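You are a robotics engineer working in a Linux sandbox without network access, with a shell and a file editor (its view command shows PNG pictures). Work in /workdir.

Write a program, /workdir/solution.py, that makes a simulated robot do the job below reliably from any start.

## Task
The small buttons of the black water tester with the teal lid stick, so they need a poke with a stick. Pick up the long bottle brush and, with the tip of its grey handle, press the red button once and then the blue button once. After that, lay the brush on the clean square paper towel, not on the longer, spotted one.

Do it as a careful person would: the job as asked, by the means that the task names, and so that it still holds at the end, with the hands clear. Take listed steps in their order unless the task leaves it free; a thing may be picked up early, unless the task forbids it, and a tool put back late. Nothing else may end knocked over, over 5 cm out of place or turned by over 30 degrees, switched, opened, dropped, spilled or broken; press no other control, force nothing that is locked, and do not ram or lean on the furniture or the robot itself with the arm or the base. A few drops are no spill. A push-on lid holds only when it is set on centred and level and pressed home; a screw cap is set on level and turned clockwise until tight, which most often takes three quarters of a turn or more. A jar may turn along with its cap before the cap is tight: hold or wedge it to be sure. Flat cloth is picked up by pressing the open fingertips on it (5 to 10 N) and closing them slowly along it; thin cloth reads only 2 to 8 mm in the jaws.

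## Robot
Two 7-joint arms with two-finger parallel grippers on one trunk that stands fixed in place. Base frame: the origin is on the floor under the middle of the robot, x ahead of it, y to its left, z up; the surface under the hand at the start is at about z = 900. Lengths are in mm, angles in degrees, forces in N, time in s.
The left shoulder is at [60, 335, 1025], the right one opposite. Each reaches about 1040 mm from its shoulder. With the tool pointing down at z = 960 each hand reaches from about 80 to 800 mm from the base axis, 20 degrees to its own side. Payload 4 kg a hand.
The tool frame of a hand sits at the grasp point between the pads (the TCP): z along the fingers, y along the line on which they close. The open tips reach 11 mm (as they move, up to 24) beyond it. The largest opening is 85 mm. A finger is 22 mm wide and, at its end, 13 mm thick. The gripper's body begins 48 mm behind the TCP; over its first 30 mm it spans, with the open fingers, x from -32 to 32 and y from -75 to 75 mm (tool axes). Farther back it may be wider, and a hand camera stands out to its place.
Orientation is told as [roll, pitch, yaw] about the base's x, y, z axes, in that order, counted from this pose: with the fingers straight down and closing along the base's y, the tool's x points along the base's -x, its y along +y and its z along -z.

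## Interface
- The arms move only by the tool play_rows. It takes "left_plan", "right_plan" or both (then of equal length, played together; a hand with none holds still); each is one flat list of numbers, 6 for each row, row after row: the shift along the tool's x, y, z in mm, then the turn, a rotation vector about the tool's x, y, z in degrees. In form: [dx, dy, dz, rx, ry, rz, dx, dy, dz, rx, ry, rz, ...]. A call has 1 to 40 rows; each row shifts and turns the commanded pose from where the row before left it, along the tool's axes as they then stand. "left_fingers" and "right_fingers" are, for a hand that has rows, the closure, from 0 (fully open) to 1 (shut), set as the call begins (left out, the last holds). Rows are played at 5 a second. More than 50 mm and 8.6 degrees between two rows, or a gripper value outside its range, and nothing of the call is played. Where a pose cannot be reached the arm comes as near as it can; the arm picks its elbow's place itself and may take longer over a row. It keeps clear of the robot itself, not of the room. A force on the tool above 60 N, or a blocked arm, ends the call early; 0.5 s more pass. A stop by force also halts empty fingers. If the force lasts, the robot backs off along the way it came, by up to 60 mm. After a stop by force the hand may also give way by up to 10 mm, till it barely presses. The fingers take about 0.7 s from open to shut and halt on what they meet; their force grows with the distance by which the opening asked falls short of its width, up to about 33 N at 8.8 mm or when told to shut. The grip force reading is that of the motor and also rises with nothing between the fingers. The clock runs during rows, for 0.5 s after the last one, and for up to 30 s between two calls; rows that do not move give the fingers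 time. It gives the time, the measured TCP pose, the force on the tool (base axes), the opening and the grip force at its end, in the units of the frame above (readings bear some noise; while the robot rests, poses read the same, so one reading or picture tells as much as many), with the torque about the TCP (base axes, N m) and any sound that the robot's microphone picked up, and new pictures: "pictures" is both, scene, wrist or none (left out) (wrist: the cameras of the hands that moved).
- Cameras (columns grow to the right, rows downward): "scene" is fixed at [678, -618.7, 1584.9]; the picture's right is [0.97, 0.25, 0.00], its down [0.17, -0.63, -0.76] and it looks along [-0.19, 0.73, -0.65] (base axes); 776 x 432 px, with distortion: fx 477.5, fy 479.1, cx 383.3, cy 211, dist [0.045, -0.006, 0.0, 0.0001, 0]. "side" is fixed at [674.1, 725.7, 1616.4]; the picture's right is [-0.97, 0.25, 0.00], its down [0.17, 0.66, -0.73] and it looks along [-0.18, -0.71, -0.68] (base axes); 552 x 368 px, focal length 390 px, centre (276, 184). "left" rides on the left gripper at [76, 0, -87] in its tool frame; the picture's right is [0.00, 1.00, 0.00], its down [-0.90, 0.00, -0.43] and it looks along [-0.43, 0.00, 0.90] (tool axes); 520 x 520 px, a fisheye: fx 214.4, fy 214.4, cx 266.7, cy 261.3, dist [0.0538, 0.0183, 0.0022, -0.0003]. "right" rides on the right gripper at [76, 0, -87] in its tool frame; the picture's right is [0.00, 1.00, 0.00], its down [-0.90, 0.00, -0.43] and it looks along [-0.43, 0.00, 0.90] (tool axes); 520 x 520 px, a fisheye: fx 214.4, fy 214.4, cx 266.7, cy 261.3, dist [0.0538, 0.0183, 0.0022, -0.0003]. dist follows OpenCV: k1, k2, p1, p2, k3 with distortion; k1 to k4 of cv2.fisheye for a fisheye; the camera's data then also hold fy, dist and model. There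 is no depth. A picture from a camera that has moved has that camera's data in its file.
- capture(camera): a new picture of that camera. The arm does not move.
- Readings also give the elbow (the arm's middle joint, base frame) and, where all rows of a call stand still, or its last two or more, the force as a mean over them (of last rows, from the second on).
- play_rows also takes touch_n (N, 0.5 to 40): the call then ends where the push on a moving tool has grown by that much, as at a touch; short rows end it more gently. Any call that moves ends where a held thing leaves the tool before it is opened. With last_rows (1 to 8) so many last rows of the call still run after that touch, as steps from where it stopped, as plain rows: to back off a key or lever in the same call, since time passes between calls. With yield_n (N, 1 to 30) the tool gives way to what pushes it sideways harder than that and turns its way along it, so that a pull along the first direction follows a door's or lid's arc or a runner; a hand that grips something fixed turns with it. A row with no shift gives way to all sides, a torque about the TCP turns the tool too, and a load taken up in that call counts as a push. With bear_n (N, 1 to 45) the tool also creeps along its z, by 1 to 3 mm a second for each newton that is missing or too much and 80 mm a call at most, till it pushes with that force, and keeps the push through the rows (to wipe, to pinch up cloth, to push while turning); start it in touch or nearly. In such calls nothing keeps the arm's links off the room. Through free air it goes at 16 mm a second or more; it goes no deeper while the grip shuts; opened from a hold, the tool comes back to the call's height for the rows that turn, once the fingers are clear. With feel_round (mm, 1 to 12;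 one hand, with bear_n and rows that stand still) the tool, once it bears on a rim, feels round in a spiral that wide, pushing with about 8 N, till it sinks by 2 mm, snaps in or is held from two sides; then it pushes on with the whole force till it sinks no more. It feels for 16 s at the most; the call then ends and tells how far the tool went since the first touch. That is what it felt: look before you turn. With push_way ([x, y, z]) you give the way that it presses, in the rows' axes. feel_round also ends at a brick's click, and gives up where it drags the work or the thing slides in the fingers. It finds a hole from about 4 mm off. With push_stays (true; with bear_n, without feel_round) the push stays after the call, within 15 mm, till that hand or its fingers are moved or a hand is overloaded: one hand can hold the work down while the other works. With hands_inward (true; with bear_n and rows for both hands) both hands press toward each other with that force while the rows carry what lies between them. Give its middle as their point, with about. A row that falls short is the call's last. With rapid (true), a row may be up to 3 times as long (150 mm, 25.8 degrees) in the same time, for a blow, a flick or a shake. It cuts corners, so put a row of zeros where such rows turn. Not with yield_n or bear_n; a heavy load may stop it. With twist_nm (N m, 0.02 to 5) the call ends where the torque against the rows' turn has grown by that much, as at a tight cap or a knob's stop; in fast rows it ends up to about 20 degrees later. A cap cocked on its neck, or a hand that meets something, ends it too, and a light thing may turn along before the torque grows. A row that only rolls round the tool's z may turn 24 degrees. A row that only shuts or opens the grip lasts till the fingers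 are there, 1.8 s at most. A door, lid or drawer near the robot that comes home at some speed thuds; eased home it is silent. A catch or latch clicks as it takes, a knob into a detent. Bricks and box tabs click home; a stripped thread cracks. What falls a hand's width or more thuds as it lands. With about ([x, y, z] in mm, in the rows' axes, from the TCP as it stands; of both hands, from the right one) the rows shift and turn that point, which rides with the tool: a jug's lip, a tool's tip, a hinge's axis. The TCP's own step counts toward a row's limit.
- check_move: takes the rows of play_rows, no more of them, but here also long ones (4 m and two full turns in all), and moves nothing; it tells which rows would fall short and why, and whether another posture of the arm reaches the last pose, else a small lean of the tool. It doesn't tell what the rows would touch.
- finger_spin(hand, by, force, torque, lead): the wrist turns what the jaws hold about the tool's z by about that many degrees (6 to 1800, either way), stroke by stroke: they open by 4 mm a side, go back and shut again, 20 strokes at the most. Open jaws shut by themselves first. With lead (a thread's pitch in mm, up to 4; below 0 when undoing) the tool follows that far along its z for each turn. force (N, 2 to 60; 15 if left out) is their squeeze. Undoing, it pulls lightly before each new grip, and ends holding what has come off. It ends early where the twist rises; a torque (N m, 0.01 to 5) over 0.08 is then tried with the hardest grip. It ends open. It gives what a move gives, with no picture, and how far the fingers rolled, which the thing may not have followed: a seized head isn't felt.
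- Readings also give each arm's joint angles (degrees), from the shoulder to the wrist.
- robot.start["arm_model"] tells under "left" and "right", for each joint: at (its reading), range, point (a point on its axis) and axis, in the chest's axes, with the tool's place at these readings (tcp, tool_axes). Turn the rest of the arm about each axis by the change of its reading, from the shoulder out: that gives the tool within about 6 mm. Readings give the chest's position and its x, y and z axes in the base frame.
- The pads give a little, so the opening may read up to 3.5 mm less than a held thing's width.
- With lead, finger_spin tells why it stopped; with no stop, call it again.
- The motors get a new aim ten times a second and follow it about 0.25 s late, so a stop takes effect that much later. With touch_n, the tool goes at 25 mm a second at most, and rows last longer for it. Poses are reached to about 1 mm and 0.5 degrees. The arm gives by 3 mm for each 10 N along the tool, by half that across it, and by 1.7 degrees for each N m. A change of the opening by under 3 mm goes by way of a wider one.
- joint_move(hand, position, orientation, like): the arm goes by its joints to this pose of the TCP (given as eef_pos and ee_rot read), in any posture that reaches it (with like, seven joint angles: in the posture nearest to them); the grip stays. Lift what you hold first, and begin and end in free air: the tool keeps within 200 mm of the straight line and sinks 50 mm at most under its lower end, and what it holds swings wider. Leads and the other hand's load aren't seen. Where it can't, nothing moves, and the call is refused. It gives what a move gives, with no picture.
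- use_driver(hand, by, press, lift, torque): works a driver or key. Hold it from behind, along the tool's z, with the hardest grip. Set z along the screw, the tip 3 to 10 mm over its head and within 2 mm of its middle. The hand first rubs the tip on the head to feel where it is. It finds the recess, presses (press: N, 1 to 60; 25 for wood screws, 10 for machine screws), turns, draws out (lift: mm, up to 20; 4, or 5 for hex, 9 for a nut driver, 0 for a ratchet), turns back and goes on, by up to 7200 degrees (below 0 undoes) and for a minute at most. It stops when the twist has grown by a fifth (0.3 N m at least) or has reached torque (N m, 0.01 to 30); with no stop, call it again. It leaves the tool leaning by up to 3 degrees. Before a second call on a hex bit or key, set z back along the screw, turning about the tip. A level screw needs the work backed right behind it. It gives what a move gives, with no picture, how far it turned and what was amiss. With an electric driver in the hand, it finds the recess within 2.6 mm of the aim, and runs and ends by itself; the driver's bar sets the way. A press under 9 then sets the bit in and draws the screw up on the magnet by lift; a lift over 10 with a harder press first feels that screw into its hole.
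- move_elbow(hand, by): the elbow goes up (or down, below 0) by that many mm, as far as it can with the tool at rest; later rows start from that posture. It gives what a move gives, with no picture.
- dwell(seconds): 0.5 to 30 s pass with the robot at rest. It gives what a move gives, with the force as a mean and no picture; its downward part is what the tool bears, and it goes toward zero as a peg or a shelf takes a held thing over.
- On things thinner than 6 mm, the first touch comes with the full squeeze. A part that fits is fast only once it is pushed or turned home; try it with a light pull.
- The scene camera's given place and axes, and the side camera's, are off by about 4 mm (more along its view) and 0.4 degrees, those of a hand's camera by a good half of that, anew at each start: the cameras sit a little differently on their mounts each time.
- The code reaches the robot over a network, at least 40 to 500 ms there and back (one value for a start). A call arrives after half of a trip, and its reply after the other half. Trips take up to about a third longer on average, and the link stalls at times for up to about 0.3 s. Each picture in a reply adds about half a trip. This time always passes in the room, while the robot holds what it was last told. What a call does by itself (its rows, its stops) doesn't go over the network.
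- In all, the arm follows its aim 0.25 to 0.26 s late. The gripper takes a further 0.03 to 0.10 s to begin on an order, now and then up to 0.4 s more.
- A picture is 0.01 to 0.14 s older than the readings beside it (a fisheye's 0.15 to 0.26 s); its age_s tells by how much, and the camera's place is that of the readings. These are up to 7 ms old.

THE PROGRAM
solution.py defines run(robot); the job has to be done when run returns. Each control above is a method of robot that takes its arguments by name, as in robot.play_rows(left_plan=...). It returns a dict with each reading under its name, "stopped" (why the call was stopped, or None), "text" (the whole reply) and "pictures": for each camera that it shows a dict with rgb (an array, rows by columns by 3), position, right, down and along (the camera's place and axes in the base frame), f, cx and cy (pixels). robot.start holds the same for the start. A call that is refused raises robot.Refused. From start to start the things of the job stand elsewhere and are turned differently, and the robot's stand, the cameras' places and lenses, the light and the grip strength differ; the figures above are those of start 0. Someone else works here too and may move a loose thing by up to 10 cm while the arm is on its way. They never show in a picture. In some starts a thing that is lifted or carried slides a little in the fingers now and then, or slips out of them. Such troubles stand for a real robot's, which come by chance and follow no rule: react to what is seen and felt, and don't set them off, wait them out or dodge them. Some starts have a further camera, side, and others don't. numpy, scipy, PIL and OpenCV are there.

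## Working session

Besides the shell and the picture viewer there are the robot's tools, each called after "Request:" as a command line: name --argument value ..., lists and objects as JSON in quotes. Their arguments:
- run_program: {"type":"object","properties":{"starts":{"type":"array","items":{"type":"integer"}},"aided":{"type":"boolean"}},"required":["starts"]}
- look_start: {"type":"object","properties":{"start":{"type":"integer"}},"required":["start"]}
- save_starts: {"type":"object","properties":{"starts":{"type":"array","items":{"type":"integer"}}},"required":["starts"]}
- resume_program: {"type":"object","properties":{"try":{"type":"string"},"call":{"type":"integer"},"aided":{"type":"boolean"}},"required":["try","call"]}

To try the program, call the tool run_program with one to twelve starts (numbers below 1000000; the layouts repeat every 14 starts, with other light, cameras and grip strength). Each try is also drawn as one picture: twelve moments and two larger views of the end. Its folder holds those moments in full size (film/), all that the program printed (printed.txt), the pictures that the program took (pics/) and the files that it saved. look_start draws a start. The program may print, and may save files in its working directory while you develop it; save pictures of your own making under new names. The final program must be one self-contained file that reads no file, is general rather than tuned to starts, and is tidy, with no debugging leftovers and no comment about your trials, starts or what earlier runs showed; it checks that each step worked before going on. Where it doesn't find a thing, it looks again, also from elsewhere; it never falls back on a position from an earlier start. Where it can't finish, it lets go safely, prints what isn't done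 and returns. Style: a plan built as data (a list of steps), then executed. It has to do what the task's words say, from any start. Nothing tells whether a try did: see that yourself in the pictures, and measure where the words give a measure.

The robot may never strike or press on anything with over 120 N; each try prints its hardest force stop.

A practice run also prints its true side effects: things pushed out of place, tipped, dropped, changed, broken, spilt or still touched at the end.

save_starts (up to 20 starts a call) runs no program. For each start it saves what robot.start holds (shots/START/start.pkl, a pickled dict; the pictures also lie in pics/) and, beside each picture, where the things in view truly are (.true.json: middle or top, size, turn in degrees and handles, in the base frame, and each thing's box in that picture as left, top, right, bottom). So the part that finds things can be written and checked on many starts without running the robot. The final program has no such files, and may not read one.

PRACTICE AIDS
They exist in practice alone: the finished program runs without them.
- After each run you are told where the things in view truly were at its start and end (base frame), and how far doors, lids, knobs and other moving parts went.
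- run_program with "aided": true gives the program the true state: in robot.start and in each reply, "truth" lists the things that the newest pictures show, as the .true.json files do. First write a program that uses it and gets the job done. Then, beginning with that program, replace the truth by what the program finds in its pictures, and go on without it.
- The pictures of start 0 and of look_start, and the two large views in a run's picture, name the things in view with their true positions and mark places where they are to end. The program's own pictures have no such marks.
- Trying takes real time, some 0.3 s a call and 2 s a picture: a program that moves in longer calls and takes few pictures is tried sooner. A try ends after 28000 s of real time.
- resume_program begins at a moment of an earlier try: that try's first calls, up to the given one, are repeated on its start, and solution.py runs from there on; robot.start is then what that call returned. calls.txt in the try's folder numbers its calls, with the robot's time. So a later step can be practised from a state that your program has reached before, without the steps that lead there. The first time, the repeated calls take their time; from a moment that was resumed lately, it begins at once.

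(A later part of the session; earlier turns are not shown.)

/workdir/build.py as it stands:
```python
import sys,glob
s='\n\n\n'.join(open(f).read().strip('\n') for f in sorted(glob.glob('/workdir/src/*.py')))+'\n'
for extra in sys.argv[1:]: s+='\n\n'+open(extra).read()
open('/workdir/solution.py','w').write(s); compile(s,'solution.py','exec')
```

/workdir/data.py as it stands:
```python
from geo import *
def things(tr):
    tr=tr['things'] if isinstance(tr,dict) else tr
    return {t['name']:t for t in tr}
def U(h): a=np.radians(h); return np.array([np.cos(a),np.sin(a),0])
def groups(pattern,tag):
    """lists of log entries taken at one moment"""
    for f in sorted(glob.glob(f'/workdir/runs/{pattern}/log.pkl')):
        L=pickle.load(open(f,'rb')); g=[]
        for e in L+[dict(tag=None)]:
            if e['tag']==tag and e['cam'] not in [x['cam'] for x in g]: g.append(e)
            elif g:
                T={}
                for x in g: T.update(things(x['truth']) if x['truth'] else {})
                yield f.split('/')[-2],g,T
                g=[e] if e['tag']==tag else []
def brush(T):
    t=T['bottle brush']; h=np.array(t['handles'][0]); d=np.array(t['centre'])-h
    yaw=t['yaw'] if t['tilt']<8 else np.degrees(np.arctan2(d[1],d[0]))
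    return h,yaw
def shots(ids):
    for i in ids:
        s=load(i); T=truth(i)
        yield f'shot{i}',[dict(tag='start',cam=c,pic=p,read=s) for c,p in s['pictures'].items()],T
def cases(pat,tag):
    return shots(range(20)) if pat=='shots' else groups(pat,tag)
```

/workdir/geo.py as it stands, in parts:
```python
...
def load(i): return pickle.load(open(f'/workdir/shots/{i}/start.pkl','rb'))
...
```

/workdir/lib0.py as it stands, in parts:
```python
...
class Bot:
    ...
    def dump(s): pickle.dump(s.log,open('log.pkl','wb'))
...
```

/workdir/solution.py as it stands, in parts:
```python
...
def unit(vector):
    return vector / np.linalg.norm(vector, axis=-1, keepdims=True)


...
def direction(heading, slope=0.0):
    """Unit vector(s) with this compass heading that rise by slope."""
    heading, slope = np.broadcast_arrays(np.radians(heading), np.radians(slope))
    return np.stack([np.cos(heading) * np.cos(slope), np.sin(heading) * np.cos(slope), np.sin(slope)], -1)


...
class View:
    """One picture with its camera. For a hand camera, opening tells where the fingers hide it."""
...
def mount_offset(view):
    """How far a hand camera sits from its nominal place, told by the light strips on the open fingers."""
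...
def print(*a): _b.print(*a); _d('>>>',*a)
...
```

```bash
cd /workdir && cut -c1-220 runs/037_start148/dev.txt; cat v.py
```

```text
    #3 mount_offset [0.3 1.3 0.4] (0.0s)
    #3 mount_offset [ 1.  -0.5 -4.1] (0.0s)
[8.4] survey joint r n=0 p=[ 370 -200 1170] F=[0.7, 0.2, 0.5] w=85.1 q=[ 19 -18  -6 105   4  63 -11] e=[ -60 -379 1424]  
[9.6] survey play_ r n=2 p=[ 370 -200 1170] F=[0.0, 0.7, -0.3] w=85.1 q=[ 19 -18  -6 106   4  62 -12] e=[ -63 -379 1424]  
[19.9] survey joint l n=0 p=[ 370  200 1169] F=[0.5, 0.3, -0.1] w=85.5 q=[  7 -16 -21 103   9  66 -30] e=[ -59  351 1430]  
[21.1] survey play_ l n=2 p=[ 370  200 1171] F=[0.0, -0.5, -0.3] w=85.5 q=[  7 -17 -21 103   8  66 -30] e=[ -62  349 1428]  
KEYS capture ['stopped', 'text', 'taken', 'truth', 'pictures']
    #7 find_tester score 0.00 at [874.5 111.2 969. ] hd 0.7 ERR [-5.5  6.2 -0. ] (10.6s)
    #7 find_towel score 0.88 at [548.4 401.9 900. ] hd -3.0 ERR [-1.6  1.9  0. ] (0.3s)
    #7 spot_brush score 2.33 tip [419.2 163.6 908.7] hd 10 ERR [14.   8.   1.3] 1.0 (1.7s)
[38.0] take_brush play_ r n=9 p=[ 331 -480 1201] F=[0.4, -0.2, 0.4] w=85.1 q=[ 55 -49  58  94   7  82  50] e=[-114 -589 1305]  
KEYS check_move ['stopped', 'text', 'every row is in reach', 'truth', 'pictures']
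    check every row is in reach
[40.8] take_brush.pick_up play_ l n=8 p=[ 525  182 1052] F=[0.1, 0.4, 0.6] w=85.5 q=[  6  38 -17  56   2 102 -30] e=[ 316  311 1357]  
    #8 fit_lying score 0.84 tip [404.1 156.9 908.7] hd 10 shift [-15.1  -6.7   0. ] 0.0 ERR [-1.1  1.3  1.3] 1.0 (0.3s)
[43.5] take_brush.pick_up play_ l n=6 p=[489 173 982] F=[-0.4, -1.1, 0.0] w=63.1 q=[  6  35 -17  74   2  86 -31] e=[ 298  314 1371]  
    #9 fit_lying score 0.83 tip [407.1 157.4 908.7] hd 10 shift [3.  0.5 0. ] 0.0 ERR [1.9 1.8 1.3] 1.0 (0.3s)
[47.2] take_brush.pick_up play_ l n=4 p=[478 171 928] F=[-0.3, 0.4, -0.6] w=63.1 q=[  6  37 -17  81   2  77 -32] e=[ 308  309 1366]  
    #10 fit_lying score 0.53 tip [413.3 156.9 908.7] hd 11 shift [ 6.2 -0.5  0. ] 0.5 ERR [8.1 1.3 1.3] 0.5 (0.3s)
[50.0] take_brush.pick_up play_ l n=5 p=[478 171 928] F=[0.0, -0.9, 0.2] w=24.0 q=[  6  36 -17  81   2  77 -32] e=[ 308  310 1362]  
[51.6] take_brush.pick_up play_ l n=4 p=[478 171 958] F=[-0.3, 0.7, 0.1] w=0.4 q=[  6  35 -17  79   1  82 -32] e=[ 300  309 1368]  
>>> Setback: the brush slipped out of the fingers.
[53.9] let_go play_ l n=5 p=[478 171 958] F=[-0.2, -0.3, -0.2] w=47.5 q=[  6  35 -17  79   1  82 -32] e=[ 300  309 1368]  
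[56.0] let_go play_ l n=7 p=[ 406  199 1110] F=[-0.4, 0.4, -0.5] w=47.5 q=[  3  19 -17  75  -3 101 -31] e=[ 195  327 1420]  
[57.2] let_go play_ r n=2 p=[ 331 -479 1201] F=[0.0, 0.0, -0.9] w=85.1 q=[ 55 -49  58  94   7  82  50] e=[-113 -589 1308]  
[59.9] survey joint l n=0 p=[ 370  200 1170] F=[0.1, 0.4, 0.3] w=47.5 q=[  7 -16 -22 103   9  66 -30] e=[ -61  349 1427]  
[61.1] survey play_ l n=2 p=[ 370  200 1170] F=[-1.5, 0.1, 0.2] w=85.4 q=[  7 -17 -21 104   8  65 -30] e=[ -63  349 1428]  
[65.2] survey joint r n=0 p=[ 370 -200 1170] F=[-0.6, 0.1, -0.1] w=85.1 q=[ 21 -18  -5 106   4  63 -12] e=[ -61 -381 1424]  
[66.3] survey play_ r n=2 p=[ 370 -199 1170] F=[0.2, 0.2, 0.8] w=85.1 q=[ 21 -18  -5 106   4  63 -12] e=[ -61 -381 1424]  
    #14 find_tester score 0.00 at [874.3 111.4 969. ] hd 0.7 ERR [-5.7  6.4  0. ] (7.7s)
    #14 find_towel score 0.88 at [548.4 401.9 900. ] hd -3.0 ERR [-1.6  1.9  0. ] (0.3s)
    #14 spot_brush score 2.45 tip [418.5 167.5 908.7] hd 10 ERR [15.7  4.1  1.3] 2.0 (1.4s)
[80.0] take_brush play_ r n=9 p=[ 329 -479 1200] F=[1.0, 0.0, 0.4] w=85.1 q=[ 52 -46  61  95   3  82  55] e=[-119 -566 1323]  
    check every row is in reach
[82.7] take_brush.pick_up play_ l n=8 p=[ 522  185 1053] F=[0.0, 0.4, -0.9] w=85.4 q=[  6  37 -17  56   2 102 -30] e=[ 316  310 1361]  
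    #15 fit_lying score 0.84 tip [400.5 167.3 908.7] hd 6 shift [-18.   -0.3   0. ] 4.0 ERR [-2.2  3.9  1.3] 2.0 (0.3s)
[85.3] take_brush.pick_up play_ l n=6 p=[489 177 979] F=[-0.2, -0.4, 0.5] w=63.3 q=[  6  35 -18  74   3  86 -28] e=[ 299  312 1371]  
    #16 fit_lying score 0.81 tip [400.5 167.3 908.7] hd 6 shift [0. 0. 0.] 0.0 ERR [-2.2  3.9  1.3] 2.0 (0.2s)
[88.9] take_brush.pick_up play_ l n=4 p=[472 175 928] F=[0.0, 0.1, -0.2] w=63.3 q=[  6  36 -18  82   3  77 -28] e=[ 306  310 1366]  
    #17 fit_lying score 0.56 tip [422.4 170.4 908.7] hd 4 shift [21.9  3.2  0. ] 2.5 ERR [19.6  7.1  1.3] 4.5 (0.2s)
>>> Setback: the brush is not where it was seen.
[91.9] let_go play_ l n=8 p=[ 384  206 1110] F=[-0.3, 0.4, -0.3] w=63.3 q=[  2  16 -19  78  -2 100 -26] e=[ 176  334 1431]  
[93.1] let_go play_ r n=2 p=[ 329 -478 1199] F=[-0.1, 0.8, 0.4] w=85.1 q=[ 52 -46  60  95   3  82  55] e=[-119 -570 1322]  
[95.8] survey joint l n=0 p=[ 370  200 1169] F=[0.1, 0.1, -0.1] w=63.3 q=[  7 -17 -21 104   9  66 -30] e=[ -61  350 1428]  
[97.0] survey play_ l n=2 p=[ 370  200 1171] F=[-1.2, 0.3, 0.1] w=85.4 q=[  7 -17 -21 103   9  66 -30] e=[ -61  350 1428]  
[101.3] survey joint r n=0 p=[ 370 -200 1170] F=[0.3, -0.4, 0.5] w=85.1 q=[ 21 -18  -5 106   5  63 -12] e=[ -60 -384 1427]  
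[102.7] survey play_ r n=2 p=[ 370 -200 1170] F=[0.3, -0.5, 0.1] w=85.1 q=[ 22 -18  -4 105   4  63 -12] e=[ -60 -382 1423]  
    #21 find_tester score 0.00 at [874.5 111.4 969. ] hd 0.9 ERR [-5.5  6.4  0. ] (3.8s)
    #21 find_towel score 0.88 at [548.4 401.9 900. ] hd -3.0 ERR [-1.6  1.9  0. ] (0.3s)
    #21 spot_brush score 2.51 tip [418.5 167.5 908.7] hd 10 ERR [15.7  4.1  1.3] 2.0 (1.4s)
[112.4] take_brush play_ r n=9 p=[ 329 -479 1201] F=[0.6, -0.4, -0.4] w=85.1 q=[ 52 -46  60  95   4  82  55] e=[-117 -571 1319]  
    check every row is in reach
[115.1] take_brush.pick_up play_ l n=8 p=[ 524  188 1051] F=[0.4, -0.2, -0.3] w=85.4 q=[  5  37 -16  56   2 102 -30] e=[ 313  310 1361]  
    #22 fit_lying score 0.83 tip [402.5 167.5 908.7] hd 6 shift [-16.   -0.1   0. ] 4.0 ERR [-0.2  4.1  1.3] 2.0 (1.2s)
[118.4] take_brush.pick_up play_ l n=5 p=[488 176 981] F=[0.5, -0.4, -0.2] w=63.3 q=[  6  35 -17  73   2  87 -28] e=[ 302  310 1369]  
    #23 fit_lying score 0.84 tip [400.7 165.7 908.7] hd 7 shift [-1.8 -1.8  0. ] 0.5 ERR [-2.1  2.3  1.3] 1.5 (0.2s)
[122.1] take_brush.pick_up play_ l n=4 p=[472 174 928] F=[0.4, 0.7, -0.5] w=63.3 q=[  6  36 -17  83   2  77 -28] e=[ 305  310 1365]  
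    #24 fit_lying score 0.52 tip [418.8 165.5 908.7] hd 8 shift [18.1 -0.1  0. ] 1.0 ERR [16.1  2.2  1.3] 0.5 (0.2s)
>>> Setback: the brush is not where it was seen.
[125.3] let_go play_ l n=8 p=[ 389  206 1110] F=[0.8, 0.2, -0.5] w=63.3 q=[  3  17 -18  78  -2 100 -27] e=[ 180  330 1431]  
[126.5] let_go play_ r n=2 p=[ 330 -479 1201] F=[-0.4, 0.7, -0.8] w=85.1 q=[ 52 -46  60  95   4  82  55] e=[-119 -570 1322]  
[129.2] survey joint l n=0 p=[ 370  200 1170] F=[0.3, -0.3, -1.0] w=63.3 q=[  7 -17 -21 103   9  66 -30] e=[ -60  350 1426]  
[130.4] survey play_ l n=2 p=[ 371  200 1170] F=[-0.3, 0.3, -0.8] w=85.0 q=[  7 -16 -21 103   9  66 -30] e=[ -60  352 1429]  
[134.7] survey joint r n=0 p=[ 370 -200 1170] F=[0.7, -0.7, -0.6] w=85.1 q=[ 21 -18  -5 106   4  63 -12] e=[ -58 -385 1425]  
[135.8] survey play_ r n=2 p=[ 370 -199 1170] F=[0.1, -0.2, -0.4] w=85.1 q=[ 21 -18  -5 106   4  63 -12] e=[ -58 -385 1425]  
    #28 find_tester score 0.00 at [874.5 111.5 969. ] hd 0.3 ERR [-5.5  6.5  0. ] (7.0s)
    #28 find_towel score 0.88 at [548.4 401.9 900. ] hd -3.0 ERR [-1.6  1.9  0. ] (0.4s)
    #28 spot_brush score 2.48 tip [418.5 167.5 908.7] hd 10 ERR [15.7  4.1  1.3] 2.0 (1.4s)
[149.1] take_brush play_ r n=9 p=[ 331 -480 1200] F=[0.7, 0.8, 0.1] w=85.1 q=[ 55 -49  58  94   8  82  50] e=[-116 -592 1303]  
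    check every row is in reach
[151.7] take_brush.pick_up play_ l n=8 p=[ 523  186 1052] F=[0.2, 0.4, 0.0] w=85.0 q=[  5  37 -17  56   2 102 -30] e=[ 312  312 1362]  
    #29 fit_lying score 0.84 tip [400.5 167.3 908.7] hd 6 shift [-18.   -0.3   0. ] 4.0 ERR [-2.2  3.9  1.3] 2.0 (0.2s)
[154.3] take_brush.pick_up play_ l n=6 p=[487 176 982] F=[-0.2, -0.5, 0.7] w=63.3 q=[  6  35 -18  74   3  87 -28] e=[ 301  310 1370]  
    #30 fit_lying score 0.83 tip [400.5 167.3 908.7] hd 6 shift [0. 0. 0.] 0.0 ERR [-2.2  3.9  1.3] 2.0 (0.2s)
[157.9] take_brush.pick_up play_ l n=4 p=[471 176 927] F=[-0.2, 0.4, -0.5] w=63.3 q=[  6  36 -17  83   3  77 -28] e=[ 304  310 1368]  
    #31 fit_lying score 0.51 tip [420.3 170.9 908.7] hd 3 shift [19.9  3.6  0. ] 3.0 ERR [17.6  7.5  1.3] 5.0 (0.3s)
>>> Setback: the brush is not where it was seen.
[160.9] let_go play_ l n=8 p=[ 385  207 1109] F=[0.3, 0.6, 1.1] w=63.3 q=[  2  16 -18  78  -2 100 -26] e=[ 178  331 1429]  
[162.1] let_go play_ r n=2 p=[ 331 -480 1201] F=[0.3, -0.4, -0.5] w=85.1 q=[ 55 -49  58  94   8  82  50] e=[-114 -591 1305]  
>>> Not done: press the red button; press the blue button; lay the brush on the clean towel.
import sys
from data import *
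run=sys.argv[1]; L=pickle.load(open(f'/workdir/runs/{run}/log.pkl','rb'))
ims=[]
for i in map(int,sys.argv[2:]):
    a=L[i]['pic']['rgb']; a=cv2.resize(a,(520*a.shape[1]//a.shape[0],520)).copy(); cv2.putText(a,f"{i} {L[i]['tag']} {L[i]['cam']}",(3,18),0,.6,(255,255,0),1); ims.append(a)
save('z.png',np.hstack(ims))
```

View /workdir/runs/037_start148/film.png

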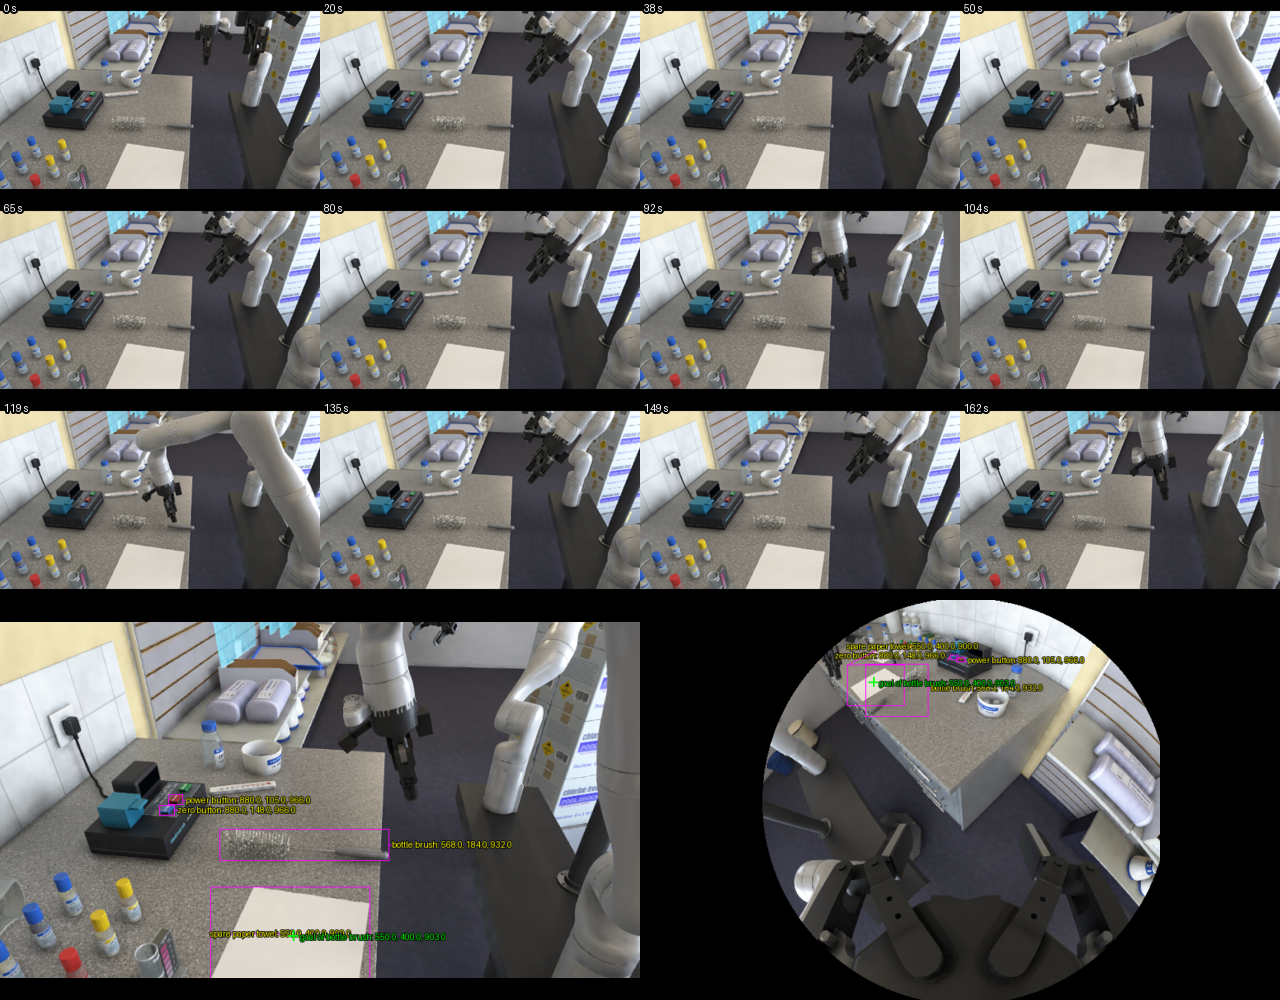

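```bash
cd /workdir && python v.py 037_start148 16 17 24
```

```text
(no output)
```

View /workdir/z.png

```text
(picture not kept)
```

```bash
cd /workdir && cat data.py; for f in runs/03[0-7]*/dev.txt runs/02[5-9]*/dev.txt; do grep -B1 fit_lying $f | grep -A1 ' n=4 ' | grep fit_lying | sed "s|^|$(basename $(dirname $f)) |"; done | awk '{print $1,$5,$(NF-12),$0}' | cut -d' ' -f4- | cut -c1-170 | head -120
```

```text
from geo import *
def things(tr):
    tr=tr['things'] if isinstance(tr,dict) else tr
    return {t['name']:t for t in tr}
def U(h): a=np.radians(h); return np.array([np.cos(a),np.sin(a),0])
def groups(pattern,tag):
    """lists of log entries taken at one moment"""
    for f in sorted(glob.glob(f'/workdir/runs/{pattern}/log.pkl')):
        L=pickle.load(open(f,'rb')); g=[]
        for e in L+[dict(tag=None)]:
            if e['tag']==tag and e['cam'] not in [x['cam'] for x in g]: g.append(e)
            elif g:
                T={}
                for x in g: T.update(things(x['truth']) if x['truth'] else {})
                yield f.split('/')[-2],g,T
                g=[e] if e['tag']==tag else []
def brush(T):
    t=T['bottle brush']; h=np.array(t['handles'][0]); d=np.array(t['centre'])-h
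    yaw=t['yaw'] if t['tilt']<8 else np.degrees(np.arctan2(d[1],d[0]))
    return h,yaw
def shots(ids):
    for i in ids:
        s=load(i); T=truth(i)
        yield f'shot{i}',[dict(tag='start',cam=c,pic=p,read=s) for c,p in s['pictures'].items()],T
def cases(pat,tag):
    return shots(range(20)) if pat=='shots' else groups(pat,tag)
030_start112     #10 fit_lying score 0.80 tip [ 569.  -261.8  908.7] hd 118 shift [-0.9  1.8  0. ] 0.0 ERR [-2.6  1.1  0.3] 1.0 (0.3s)
030_start113     #10 fit_lying score 0.74 tip [659.5 144.7 908.7] hd 175 shift [ 8.  -0.7  0. ] 1.0 ERR [ 2.9 -1.5  0.3] 0.0 (0.3s)
030_start114     #10 fit_lying score 0.82 tip [ 543.9 -287.1  908.7] hd 83 shift [ 0.5 -1.1  0. ] 0.5 ERR [-0.4 -4.7  0.3] 0.0 (0.3s)
030_start116     #10 fit_lying score 0.81 tip [ 552.2 -216.4  908.7] hd 114 shift [ 3.3 -6.2  0. ] 0.5 ERR [ 0.  -5.8  0.3] 1.5 (0.3s)
030_start120     #10 fit_lying score 0.55 tip [408.5 154.9 908.7] hd 12 shift [3.9 0.8 0. ] 0.0 ERR [ 3.3 -0.6  1.3] 0.5 (0.2s)
030_start121     #10 fit_lying score 0.75 tip [ 499.4 -221.3  908.7] hd 102 shift [0.8 2.2 0. ] 1.0 ERR [0.  1.3 0.3] 0.5 (0.3s)
033_start116     #10 fit_lying score 0.76 tip [ 550.9 -206.9  908.7] hd 115 shift [1.6 2.  0. ] 1.9 ERR [-1.2  3.8  0.3] 0.1 (0.2s)
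033_start116     #13 fit_lying score 0.83 tip [ 401.3 -164.1  908.7] hd 73 shift [ 0.9 -2.4  0. ] 0.5 ERR [-2.7 -3.7  0.3] 0.4 (0.3s)
033_start121     #16 fit_lying score 0.79 tip [ 460.5 -305.4  908.7] hd 98 shift [ 0.5 -4.   0. ] 0.0 ERR [-1.2 -6.2  0.3] 0.5 (0.3s)
033_start121     #23 fit_lying score 0.83 tip [ 486.1 -194.3  908.7] hd 100 shift [ 0.3 -2.   0. ] 0.0 ERR [ 0.6 -3.3  0.3] 0.5 (0.2s)
033_start124     #10 fit_lying score 0.79 tip [487.2  82.1 908.7] hd -9 shift [ 1.  -0.2  0. ] 0.0 ERR [0.6 2.5 0.3] 2.0 (0.3s)
033_start125     #10 fit_lying score 0.77 tip [742.2  28.  908.7] hd -168 shift [-3.5  2.1  0. ] 1.5 ERR [-4.4  0.6  0.3] 0.5 (0.3s)
033_start125     #13 fit_lying score 0.77 tip [ 452.6 -163.9  908.7] hd 70 shift [-2.  -5.6  0. ] 0.0 ERR [-3.6 -5.1  0.3] 0.8 (0.3s)
034_start116     #10 fit_lying score 0.76 tip [ 551.  -207.1  908.7] hd 115 shift [1.7 1.9 0. ] 2.0 ERR [-1.1  3.6  0.3] 0.0 (0.3s)
034_start116     #13 fit_lying score 0.87 tip [ 399.3 -161.   908.7] hd 72 shift [0.3 0.9 0. ] 0.0 ERR [-3.7 -0.6  0.3] 1.5 (0.3s)
034_start121     #10 fit_lying score 0.78 tip [ 496.9 -222.8  908.7] hd 100 shift [-0.3  2.   0. ] 0.0 ERR [-2.5 -0.2  0.3] 2.0 (0.3s)
034_start125     #16 fit_lying score 0.80 tip [726.1 -51.  908.7] hd -166 shift [0.4 2.8 0. ] 1.5 ERR [2.  1.8 0.3] 0.5 (0.3s)
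034_start125     #19 fit_lying score 0.84 tip [ 453.7 -153.3  908.7] hd 70 shift [-0.7 -1.9  0. ] 0.0 ERR [-3.4 -3.5  0.3] 1.0 (0.3s)
035_start126     #10 fit_lying score 0.71 tip [ 572.1 -266.9  908.7] hd 118 shift [-0.1 -1.2  0. ] 0.5 ERR [ 0.5 -4.   0.3] 1.5 (0.3s)
035_start126     #17 fit_lying score 0.84 tip [545.5   1.1 908.7] hd 72 shift [-0.1 -2.1  0. ] 0.5 ERR [-2.5 -3.7  4.4] 4.7 (0.3s)
035_start127     #10 fit_lying score 0.77 tip [660.5 144.1 908.7] hd 174 shift [ 6.  -0.6  0. ] 0.0 ERR [ 3.9 -2.1  0.3] 0.5 (0.3s)
035_start128     #10 fit_lying score 0.84 tip [ 541.7 -290.8  908.7] hd 82 shift [-1.  -2.9  0. ] 0.5 ERR [-2.6 -8.4  0.3] 1.5 (0.3s)
035_start129     #8 fit_lying score 0.83 tip [747.1 195.2 908.7] hd -160 shift [10.   4.7  0. ] 0.0 ERR [ 1.  -1.4  0.3] 1.0 (0.3s)
035_start129     #10 fit_lying score 0.81 tip [743.9 192.4 908.7] hd -160 shift [-1.  -3.1  0. ] 0.5 ERR [-2.2 -4.3  0.3] 1.5 (0.3s)
035_start130     #10 fit_lying score 0.76 tip [ 549.8 -209.8  908.7] hd 114 shift [0.3 3.4 0. ] 0.5 ERR [-2.3  0.9  0.3] 1.0 (0.3s)
035_start130     #17 fit_lying score 0.79 tip [ 553.9 -156.1  908.7] hd 117 shift [-2.8  1.9  0. ] 0.5 ERR [-5.1 -1.   4.4] 5.1 (0.3s)
035_start131     #16 fit_lying score 0.89 tip [338.8  74.3 908.7] hd -2 shift [-2.  -0.5  0. ] 0.5 ERR [-4.4  1.4  0.3] 1.0 (0.2s)
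035_start132     #10 fit_lying score 0.77 tip [361.4 249.  908.7] hd -23 shift [-2.6  1.7  0. ] 0.5 ERR [-2.5  3.4  0.3] 1.5 (0.2s)
035_start132     #25 fit_lying score 0.90 tip [595.8 321.  908.7] hd -59 shift [-1.5  1.4  0. ] 0.5 ERR [-0.5  3.1 -3.8] 4.3 (0.2s)
035_start132     #32 fit_lying score 0.86 tip [553.1 279.4 908.7] hd -52 shift [-1.8  2.4  0. ] 0.0 ERR [-2.5  1.  -3.3] 4.3 (0.3s)
035_start133     #10 fit_lying score 0.79 tip [704.3 107.5 908.7] hd 171 shift [-0.2 -1.6  0. ] 0.5 ERR [-4.1 -1.8  0.3] 2.0 (0.3s)
035_start134     #10 fit_lying score 0.67 tip [402.9 157.6 908.7] hd 10 shift [ 3.1 -0.1  0. ] 0.5 ERR [-2.3  2.1  1.3] 1.0 (0.3s)
035_start134     #17 fit_lying score 0.70 tip [396.3 161.7 908.7] hd 6 shift [-1.  -0.1  0. ] 0.0 ERR [-2.4  2.3  1.3] 1.5 (0.3s)
035_start135     #10 fit_lying score 0.67 tip [ 499.7 -226.3  908.7] hd 101 shift [ 2.1 -2.7  0. ] 0.5 ERR [ 0.3 -3.7  0.3] 1.0 (0.2s)
035_start136     #10 fit_lying score 0.84 tip [393.5 180.7 908.7] hd -84 shift [-1.5 -1.2  0. ] 0.5 ERR [-1.8  2.2  0.3] 0.0 (0.2s)
035_start136     #17 fit_lying score 0.83 tip [397.7 184.2 908.7] hd -86 shift [-3.2  0.8  0. ] 1.0 ERR [-2.5  3.5  0.3] 0.0 (0.2s)
035_start137     #8 fit_lying score 0.82 tip [677.1 -45.1 908.7] hd -162 shift [ 4.5 -3.6  0. ] 2.5 ERR [-1.  -1.   0.3] 0.5 (0.4s)
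035_start137     #10 fit_lying score 0.70 tip [681.  -40.6 908.7] hd -162 shift [6.5 5.9 0. ] 1.5 ERR [2.8 3.4 0.3] 0.5 (0.3s)
037_start148     #10 fit_lying score 0.53 tip [413.3 156.9 908.7] hd 11 shift [ 6.2 -0.5  0. ] 0.5 ERR [8.1 1.3 1.3] 0.5 (0.3s)
037_start148     #17 fit_lying score 0.56 tip [422.4 170.4 908.7] hd 4 shift [21.9  3.2  0. ] 2.5 ERR [19.6  7.1  1.3] 4.5 (0.2s)
037_start148     #24 fit_lying score 0.52 tip [418.8 165.5 908.7] hd 8 shift [18.1 -0.1  0. ] 1.0 ERR [16.1  2.2  1.3] 0.5 (0.2s)
037_start148     #31 fit_lying score 0.51 tip [420.3 170.9 908.7] hd 3 shift [19.9  3.6  0. ] 3.0 ERR [17.6  7.5  1.3] 5.0 (0.3s)
026_start20     #10 fit_lying score 0.88 tip [362.9 250.1 908.7] hd -23 shift [-0.1  2.4  0. ] 1.0 ERR [-0.9  4.5  0.3] 2.0 (0.3s)
026_start21     #10 fit_lying score 0.70 tip [704.6 108.7 908.7] hd 172 shift [-4.9  1.1  0. ] 0.5 ERR [-3.8 -0.6  0.3] 1.5 (0.2s)
026_start21     #17 fit_lying score 0.71 tip [706.9 101.  908.7] hd 174 shift [-1.1 -0.5  0. ] 0.5 ERR [-4.3 -2.1  4.4] 4.9 (0.2s)
026_start22     #10 fit_lying score 0.60 tip [421.5 156.3 908.7] hd 12 shift [15.2  0.6  0. ] 1.0 ERR [16.3  0.7  1.3] 0.5 (0.3s)
026_start23     #10 fit_lying score 0.72 tip [ 499.8 -226.3  908.7] hd 101 shift [-0.2  1.   0. ] 0.0 ERR [ 0.4 -3.7  0.3] 1.0 (0.2s)
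026_start24     #16 fit_lying score 0.77 tip [392.9 108.4 908.7] hd -85 shift [-0.3 -1.   0. ] 0.5 ERR [-0.3  1.9  0.3] 1.0 (0.3s)
026_start25     #8 fit_lying score 0.87 tip [676.3 -46.2 908.7] hd -163 shift [ 3.6 -4.6  0. ] 3.0 ERR [-1.8 -2.1  0.3] 1.0 (0.2s)
026_start25     #10 fit_lying score 0.83 tip [681.2 -45.2 908.7] hd -164 shift [ 4.5 -0.9  0. ] 1.0 ERR [ 3.1 -1.2  0.3] 1.5 (0.3s)
026_start26     #10 fit_lying score 0.91 tip [482.9  79.8 908.7] hd -8 shift [-1.2 -1.4  0. ] 0.5 ERR [-3.7  0.1  0.3] 0.5 (0.3s)
026_start26     #13 fit_lying score 0.85 tip [504.1 151.8 908.7] hd -71 shift [-0.9 -0.3  0. ] 0.0 ERR [0.7 1.7 0.3] 1.8 (0.2s)
026_start27     #16 fit_lying score 0.65 tip [709.6 -59.  908.7] hd -167 shift [-1.8 -1.   0. ] 0.5 ERR [-6.6 -2.3  0.3] 1.0 (0.3s)
026_start28     #10 fit_lying score 0.72 tip [ 571.8 -267.8  908.7] hd 118 shift [ 0.9 -2.9  0. ] 0.5 ERR [ 0.3 -4.9  0.3] 1.5 (0.3s)
026_start29     #10 fit_lying score 0.79 tip [662.5 143.9 908.7] hd 174 shift [10.1  0.   0. ] 1.0 ERR [ 5.9 -2.4  0.3] 0.5 (0.3s)
026_start30     #10 fit_lying score 0.70 tip [ 543.9 -286.1  908.7] hd 83 shift [ 2.3 -3.4  0. ] 1.5 ERR [-0.4 -3.7  0.3] 0.0 (0.3s)
026_start31     #8 fit_lying score 0.85 tip [743.  194.8 908.7] hd -160 shift [11.   1.9  0. ] 0.0 ERR [-3.1 -1.8  0.3] 1.0 (0.3s)
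026_start31     #10 fit_lying score 0.81 tip [751.5 197.9 908.7] hd -160 shift [9.4 3.4 0. ] 0.0 ERR [5.3 1.2 0.3] 1.0 (0.2s)
028_start100     #10 fit_lying score 0.74 tip [ 539.5 -288.4  908.7] hd 81 shift [-2.3 -3.7  0. ] 1.5 ERR [-4.8 -6.   0.3] 2.0 (0.3s)
028_start100     #23 fit_lying score 0.83 tip [414.2 112.  908.7] hd -11 shift [ 0.9 -0.6  0. ] 0.5 ERR [-2.6  2.4  0.3] 1.5 (0.3s)
028_start101     #8 fit_lying score 0.83 tip [744.7 196.  908.7] hd -160 shift [10.  10.6  0. ] 0.5 ERR [-1.4 -0.6  0.3] 0.5 (0.3s)
028_start101     #10 fit_lying score 0.83 tip [743.4 193.9 908.7] hd -160 shift [ 0.6 -1.5  0. ] 0.5 ERR [-2.8 -2.8  0.3] 1.0 (0.3s)
028_start101     #25 fit_lying score 0.84 tip [686.9 181.1 908.7] hd -82 shift [-2.   2.8  0. ] 0.5 ERR [0.5 0.  0.3] 1.0 (0.3s)
028_start101     #28 fit_lying score 0.85 tip [446.7 155.7 908.7] hd -69 shift [-3.3  0.9  0. ] 1.5 ERR [-2.6  2.6  0.3] 0.1 (0.2s)
028_start102     #10 fit_lying score 0.78 tip [ 549.2 -206.8  908.7] hd 114 shift [-0.6  3.   0. ] 0.5 ERR [-3.   3.9  0.3] 1.5 (0.3s)
028_start102     #17 fit_lying score 0.83 tip [ 543.4 -216.4  908.7] hd 116 shift [-5.1  3.   0. ] 1.0 ERR [-5.1 -0.1  4.4] 5.4 (0.2s)
028_start102     #25 fit_lying score 0.72 tip [562.6 191.2 908.7] hd 37 shift [-3.2 -2.4  0. ] 0.0 ERR [-6.1 -0.7 -1.5] 4.2 (0.3s)
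028_start103     #10 fit_lying score 0.62 tip [303.8  87.2 908.7] hd 27 shift [-0.2 -1.9  0. ] 0.5 ERR [-2.8 -2.1  0.3] 0.5 (0.3s)
028_start103     #25 fit_lying score 0.72 tip [499.8 229.  908.7] hd -16 shift [-2.   0.5  0. ] 1.0 ERR [-11.7   4.5   7.8] 18.9 (0.3s)
028_start104     #16 fit_lying score 0.89 tip [387.7 169.  908.7] hd -24 shift [-1.4  1.9  0. ] 1.0 ERR [-1.5  3.4  0.3] 2.5 (0.3s)
028_start104     #31 fit_lying score 0.82 tip [557.1 172.  908.7] hd -16 shift [-0.6  1.4  0. ] 1.0 ERR [-7.1  4.   6.4] 18.5 (0.3s)
028_start104     #34 fit_lying score 0.86 tip [443.5 149.5 908.7] hd -65 shift [1.2 3.9 0. ] 1.5 ERR [1.3 3.6 0.3] 2.0 (0.2s)
028_start105     #16 fit_lying score 0.79 tip [757.6 133.3 908.7] hd 172 shift [-1.   0.1  0. ] 0.0 ERR [-3.7 -1.1  0.3] 0.5 (0.3s)
028_start105     #30 fit_lying score 0.91 tip [573.8 242.5 908.7] hd -58 shift [0.5 0.3 0. ] 0.5 ERR [ 3.2  5.1 -3.9] 5.2 (0.3s)
028_start105     #33 fit_lying score 0.81 tip [456.2 158.7 908.7] hd -71 shift [-1.   2.8  0. ] 0.0 ERR [ 3.9  5.2 -3.9] 5.2 (0.3s)
028_start106     #16 fit_lying score 0.72 tip [405.5 133.6 908.7] hd -20 shift [-1.3 -0.6  0. ] 0.0 ERR [-2.7  2.7  1.3] 1.5 (0.3s)
028_start106     #23 fit_lying score 0.84 tip [647.1 313.7 908.7] hd -110 shift [-0.7  2.5  0. ] 0.5 ERR [ 3.7  1.9 -5.3] 4.9 (0.3s)
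028_start107     #10 fit_lying score 0.74 tip [ 497.7 -224.7  908.7] hd 101 shift [0. 0. 0.] 0.0 ERR [-1.7 -2.1  0.3] 1.5 (0.2s)
028_start107     #24 fit_lying score 0.83 tip [603.9 236.2 908.7] hd -80 shift [-0.1 -3.1  0. ] 0.5 ERR [-1.8  0.2  1.9] 4.7 (0.2s)
028_start108     #16 fit_lying score 0.83 tip [398.   80.7 908.7] hd -86 shift [0.2 0.  0. ] 1.0 ERR [0.7 2.2 0.3] 1.5 (0.2s)
028_start108     #31 fit_lying score 0.86 tip [609.6 168.8 908.7] hd -109 shift [-1.  -2.8  0. ] 0.0 ERR [ 4.2 -1.3 -3.9] 5.0 (0.3s)
028_start109     #8 fit_lying score 0.85 tip [676.  -45.  908.7] hd -162 shift [10.9 -0.8  0. ] 2.0 ERR [-2.1 -1.   0.3] 0.0 (0.3s)
028_start109     #10 fit_lying score 0.74 tip [682.2 -41.4 908.7] hd -162 shift [1.2 2.7 0. ] 1.0 ERR [4.1 2.7 0.3] 0.5 (0.3s)
028_start109     #17 fit_lying score 0.85 tip [506.1  67.2 908.7] hd -58 shift [-0.9 -0.5  0. ] 0.0 ERR [ 0.2  3.1 -3.8] 4.6 (0.2s)
028_start109     #24 fit_lying score 0.87 tip [ 446.1 -158.7  908.7] hd 72 shift [-2.1 -1.4  0. ] 0.5 ERR [-2.  -4.7 -3.3] 4.1 (0.2s)
028_start109     #31 fit_lying score 0.79 tip [ 500.6 -109.2  908.7] hd 67 shift [-2.4 -0.1  0. ] 1.0 ERR [-4.6  0.1 -3.8] 4.7 (0.3s)
028_start110     #10 fit_lying score 0.81 tip [483.1  82.  908.7] hd -9 shift [-1.1 -0.4  0. ] 0.5 ERR [-3.5  2.3  0.3] 1.5 (0.3s)
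028_start110     #13 fit_lying score 0.80 tip [498.7 152.5 908.7] hd -70 shift [0. 0. 0.] 0.0 ERR [-0.6  1.4  0.3] 0.7 (0.2s)
028_start110     #28 fit_lying score 0.74 tip [622.5 -17.  908.7] hd 15 shift [1.6 1.7 0. ] 1.0 ERR [-1.2 -0.8  5.4] 18.6 (0.2s)
028_start110     #31 fit_lying score 0.64 tip [ 496.9 -163.3  908.7] hd 62 shift [-6.1 -0.4  0. ] 2.0 ERR [-2.  -5.4  0. ] 3.3 (0.3s)
028_start111     #10 fit_lying score 0.79 tip [751.4  26.9 908.7] hd -169 shift [7.8 2.  0. ] 0.5 ERR [ 4.8 -0.5  0.3] 1.0 (0.3s)
028_start111     #26 fit_lying score 0.79 tip [601.5 250.3 908.7] hd -94 shift [ 0.5 -1.   0. ] 0.5 ERR [-2.3  3.1  0. ] 3.7 (0.3s)
029_start112     #10 fit_lying score 0.78 tip [ 567.  -259.5  908.7] hd 118 shift [-2.9  4.1  0. ] 0.5 ERR [-4.5  3.5  0.3] 1.5 (0.3s)
029_start113     #10 fit_lying score 0.76 tip [653.6 145.1 908.7] hd 174 shift [0. 0. 0.] 0.0 ERR [-3.  -1.1  0.3] 1.0 (0.3s)
029_start114     #10 fit_lying score 0.80 tip [ 543.9 -287.1  908.7] hd 83 shift [ 1.2 -0.2  0. ] 1.0 ERR [-0.4 -4.7  0.3] 0.0 (0.3s)
029_start115     #8 fit_lying score 0.83 tip [743.  194.8 908.7] hd -160 shift [5.9 4.3 0. ] 0.0 ERR [-3.1 -1.8  0.3] 1.0 (0.3s)
029_start115     #10 fit_lying score 0.78 tip [743.6 193.3 908.7] hd -160 shift [ 1.5 -1.2  0. ] 0.5 ERR [-2.6 -3.3  0.3] 1.5 (0.3s)
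029_start115     #28 fit_lying score 0.57 tip [483.1 393.9 908.7] hd -35 shift [ 4.5 -2.3  0. ] 0.5 ERR [ 1.8  2.5 -0. ] 4.1 (0.2s)
029_start116     #10 fit_lying score 0.80 tip [ 549.8 -209.8  908.7] hd 114 shift [-2.   4.6  0. ] 0.0 ERR [-2.4  0.9  0.3] 1.0 (0.3s)
029_start117     #10 fit_lying score 0.56 tip [301.9  91.  908.7] hd 26 shift [-1.8 -0.9  0. ] 0.0 ERR [-4.7  1.7  0.3] 1.5 (0.3s)
029_start118     #10 fit_lying score 0.89 tip [361.6 249.6 908.7] hd -23 shift [-1.6  1.3  0. ] 0.5 ERR [-2.2  3.9  0.3] 2.0 (0.3s)
029_start118     #17 fit_lying score 0.87 tip [365.1 260.  908.7] hd -27 shift [-1.5  1.4  0. ] 0.5 ERR [-2.2  3.8  0.3] 2.0 (0.3s)
029_start119     #10 fit_lying score 0.80 tip [714.1 105.6 908.7] hd 172 shift [ 7.  -0.5  0. ] 0.5 ERR [ 5.7 -3.7  0.3] 1.5 (0.3s)
029_start119     #17 fit_lying score 0.79 tip [715.1  99.8 908.7] hd 168 shift [ 6.8 -1.5  0. ] 0.0 ERR [ 5.2 -3.7  0.3] 2.0 (0.3s)
029_start120     #16 fit_lying score 0.80 tip [423.1 137.6 908.7] hd -17 shift [-1.1 -0.3  0. ] 0.5 ERR [-1.5  3.6  4.4] 4.7 (0.3s)
029_start121     #10 fit_lying score 0.75 tip [ 498.8 -221.4  908.7] hd 101 shift [0.2 2.1 0. ] 0.5 ERR [-0.6  1.2  0.3] 1.0 (0.3s)
029_start122     #16 fit_lying score 0.82 tip [351.4  99.7 908.7] hd -84 shift [-2.3  1.8  0. ] 1.0 ERR [-0.9  3.2  0.3] 0.0 (0.2s)
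029_start122     #23 fit_lying score 0.73 tip [493.1 238.7 908.7] hd -60 shift [-5.3  5.1  0. ] 1.0 ERR [-6.8  5.1 -0. ] 4.6 (0.3s)
029_start123     #8 fit_lying score 0.86 tip [676.3 -45.9 908.7] hd -163 shift [ 3.7 -4.4  0. ] 3.0 ERR [-1.8 -1.9  0.3] 1.0 (0.3s)
029_start123     #10 fit_lying score 0.75 tip [674.1 -45.6 908.7] hd -163 shift [-5.1 -0.5  0. ] 0.0 ERR [-4.  -1.5  0.3] 1.0 (0.3s)
029_start123     #17 fit_lying score 0.92 tip [595.2 216.8 908.7] hd -61 shift [0.  1.2 0. ] 0.5 ERR [0.6 2.3 0.3] 1.0 (0.3s)
029_start123     #24 fit_lying score 0.91 tip [600.3 222.5 908.7] hd -64 shift [-2.2  2.3  0. ] 0.0 ERR [-0.8  2.7  0.3] 1.0 (0.3s)
029_start123     #27 fit_lying score 0.86 tip [455.2 155.  908.7] hd -70 shift [-2.2  1.4  0. ] 0.5 ERR [-0.2  3.8  0.3] 1.4 (0.3s)
```

```bash
cd /workdir && cat geo.py | head -40; python build.py; cat > u1.py <<'EOF'
import pickle,glob,sys,numpy as np
import solution as S
def things(tr):
    tr=tr['things'] if isinstance(tr,dict) else tr
    return {t['name']:t for t in tr}
out=[]
for f in sorted(glob.glob('/workdir/runs/0[23]*/log.pkl')):
    run=f.split('/')[-2]
    if int(run[:3])<25: continue
    L=pickle.load(open(f,'rb'))
    mo={e['cam']:S.mount_offset(S.View(e['pic'])) for e in L if e['tag']=='start' and e['cam'] in('left','right')}
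    for i,e in enumerate(L):
        if 'pick_up' in e['tag'] and e['truth']:
            t=things(e['truth']).get('bottle brush')
            if not t: continue
            h=np.array(t['handles'][0]); d=S.unit(np.array(t['centre'])-h)
            if t['tilt']<3: d=S.direction(t['yaw'],4.8)
            c=e['cam']; z=e['read'][c+'_eef_pos'][2]
            out.append(dict(run=run,i=i,pic=e['pic'],op=e['read'][c+'_gripper_width'],mo=mo[c],tip=h-55*d,axis=d,tilt=t['tilt'],stage=0 if z>1010 else 1 if z>950 else 2))
pickle.dump(out,open('pick.pkl','wb')); print(len(out),[sum(o['stage']==s for o in out) for s in range(3)],sum(o['tilt']<3 for o in out))
EOF
python u1.py
```

```text
import pickle,json,glob,numpy as np,cv2
def load(i): return pickle.load(open(f'/workdir/shots/{i}/start.pkl','rb'))
def truth(i):
    T={}
    for f in glob.glob(f'/workdir/shots/{i}/pics/*.true.json'):
        for t in json.load(open(f))['things']: T[t['name']]=t
    return T
def project(p,P):
    d=np.asarray(P,float)-p['position']
    x,y,z=d@np.asarray(p['right']),d@np.asarray(p['down']),d@np.asarray(p['along'])
    k=p.get('dist')
    if p.get('model')=='fisheye':
        r=np.hypot(x,y)+1e-9; t=np.arctan2(r,z); t2=t*t
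        s=t*(1+t2*(k[0]+t2*(k[1]+t2*(k[2]+t2*k[3]))))/r
        u,v=x*s,y*s
    else:
        u,v=x/z,y/z
        if k is not None:
            r2=u*u+v*v; s=1+r2*(k[0]+r2*(k[1]+r2*k[4]))
            u,v=u*s+2*k[2]*u*v+k[3]*(r2+2*u*u), v*s+k[2]*(r2+2*v*v)+2*k[3]*u*v
    return np.stack([p['cx']+p['f']*u,p['cy']+p.get('fy',p['f'])*v],-1)
def ray(p,uv):
    uv=np.asarray(uv,float)
    K=np.array([[p['f'],0,p['cx']],[0,p.get('fy',p['f']),p['cy']],[0,0,1]])
    q=uv.reshape(-1,1,2)
    if p.get('model')=='fisheye': n=cv2.fisheye.undistortPoints(q,K,np.array(p['dist'],float))
    else: n=cv2.undistortPoints(q,K,np.array(p.get('dist',[0]*5),float))
    n=n.reshape(uv.shape)
    d=n[...,:1]*p['right']+n[...,1:]*p['down']+p['along']
    return d/np.linalg.norm(d,axis=-1,keepdims=True)
def onz(p,uv,z):
    d=ray(p,uv); return p['position']+d*((z-p['position'][2])/d[...,2:])
def ortho(p,x0,x1,y0,y1,z,res=1.0):
    X,Y=np.meshgrid(np.arange(x0,x1,res),np.arange(y0,y1,res),indexing='ij')
    uv=project(p,np.stack([X,Y,np.full_like(X,z)],-1)).astype(np.float32)
    return cv2.remap(p['rgb'],uv[...,0],uv[...,1],cv2.INTER_CUBIC)
def tri(ps,uvs):
    A=0;b=0
    for p,uv in zip(ps,uvs):
        d=ray(p,uv); M=np.eye(3)-np.outer(d,d); A=A+M; b=b+M@p['position']
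337 [116, 116, 105] 267
```

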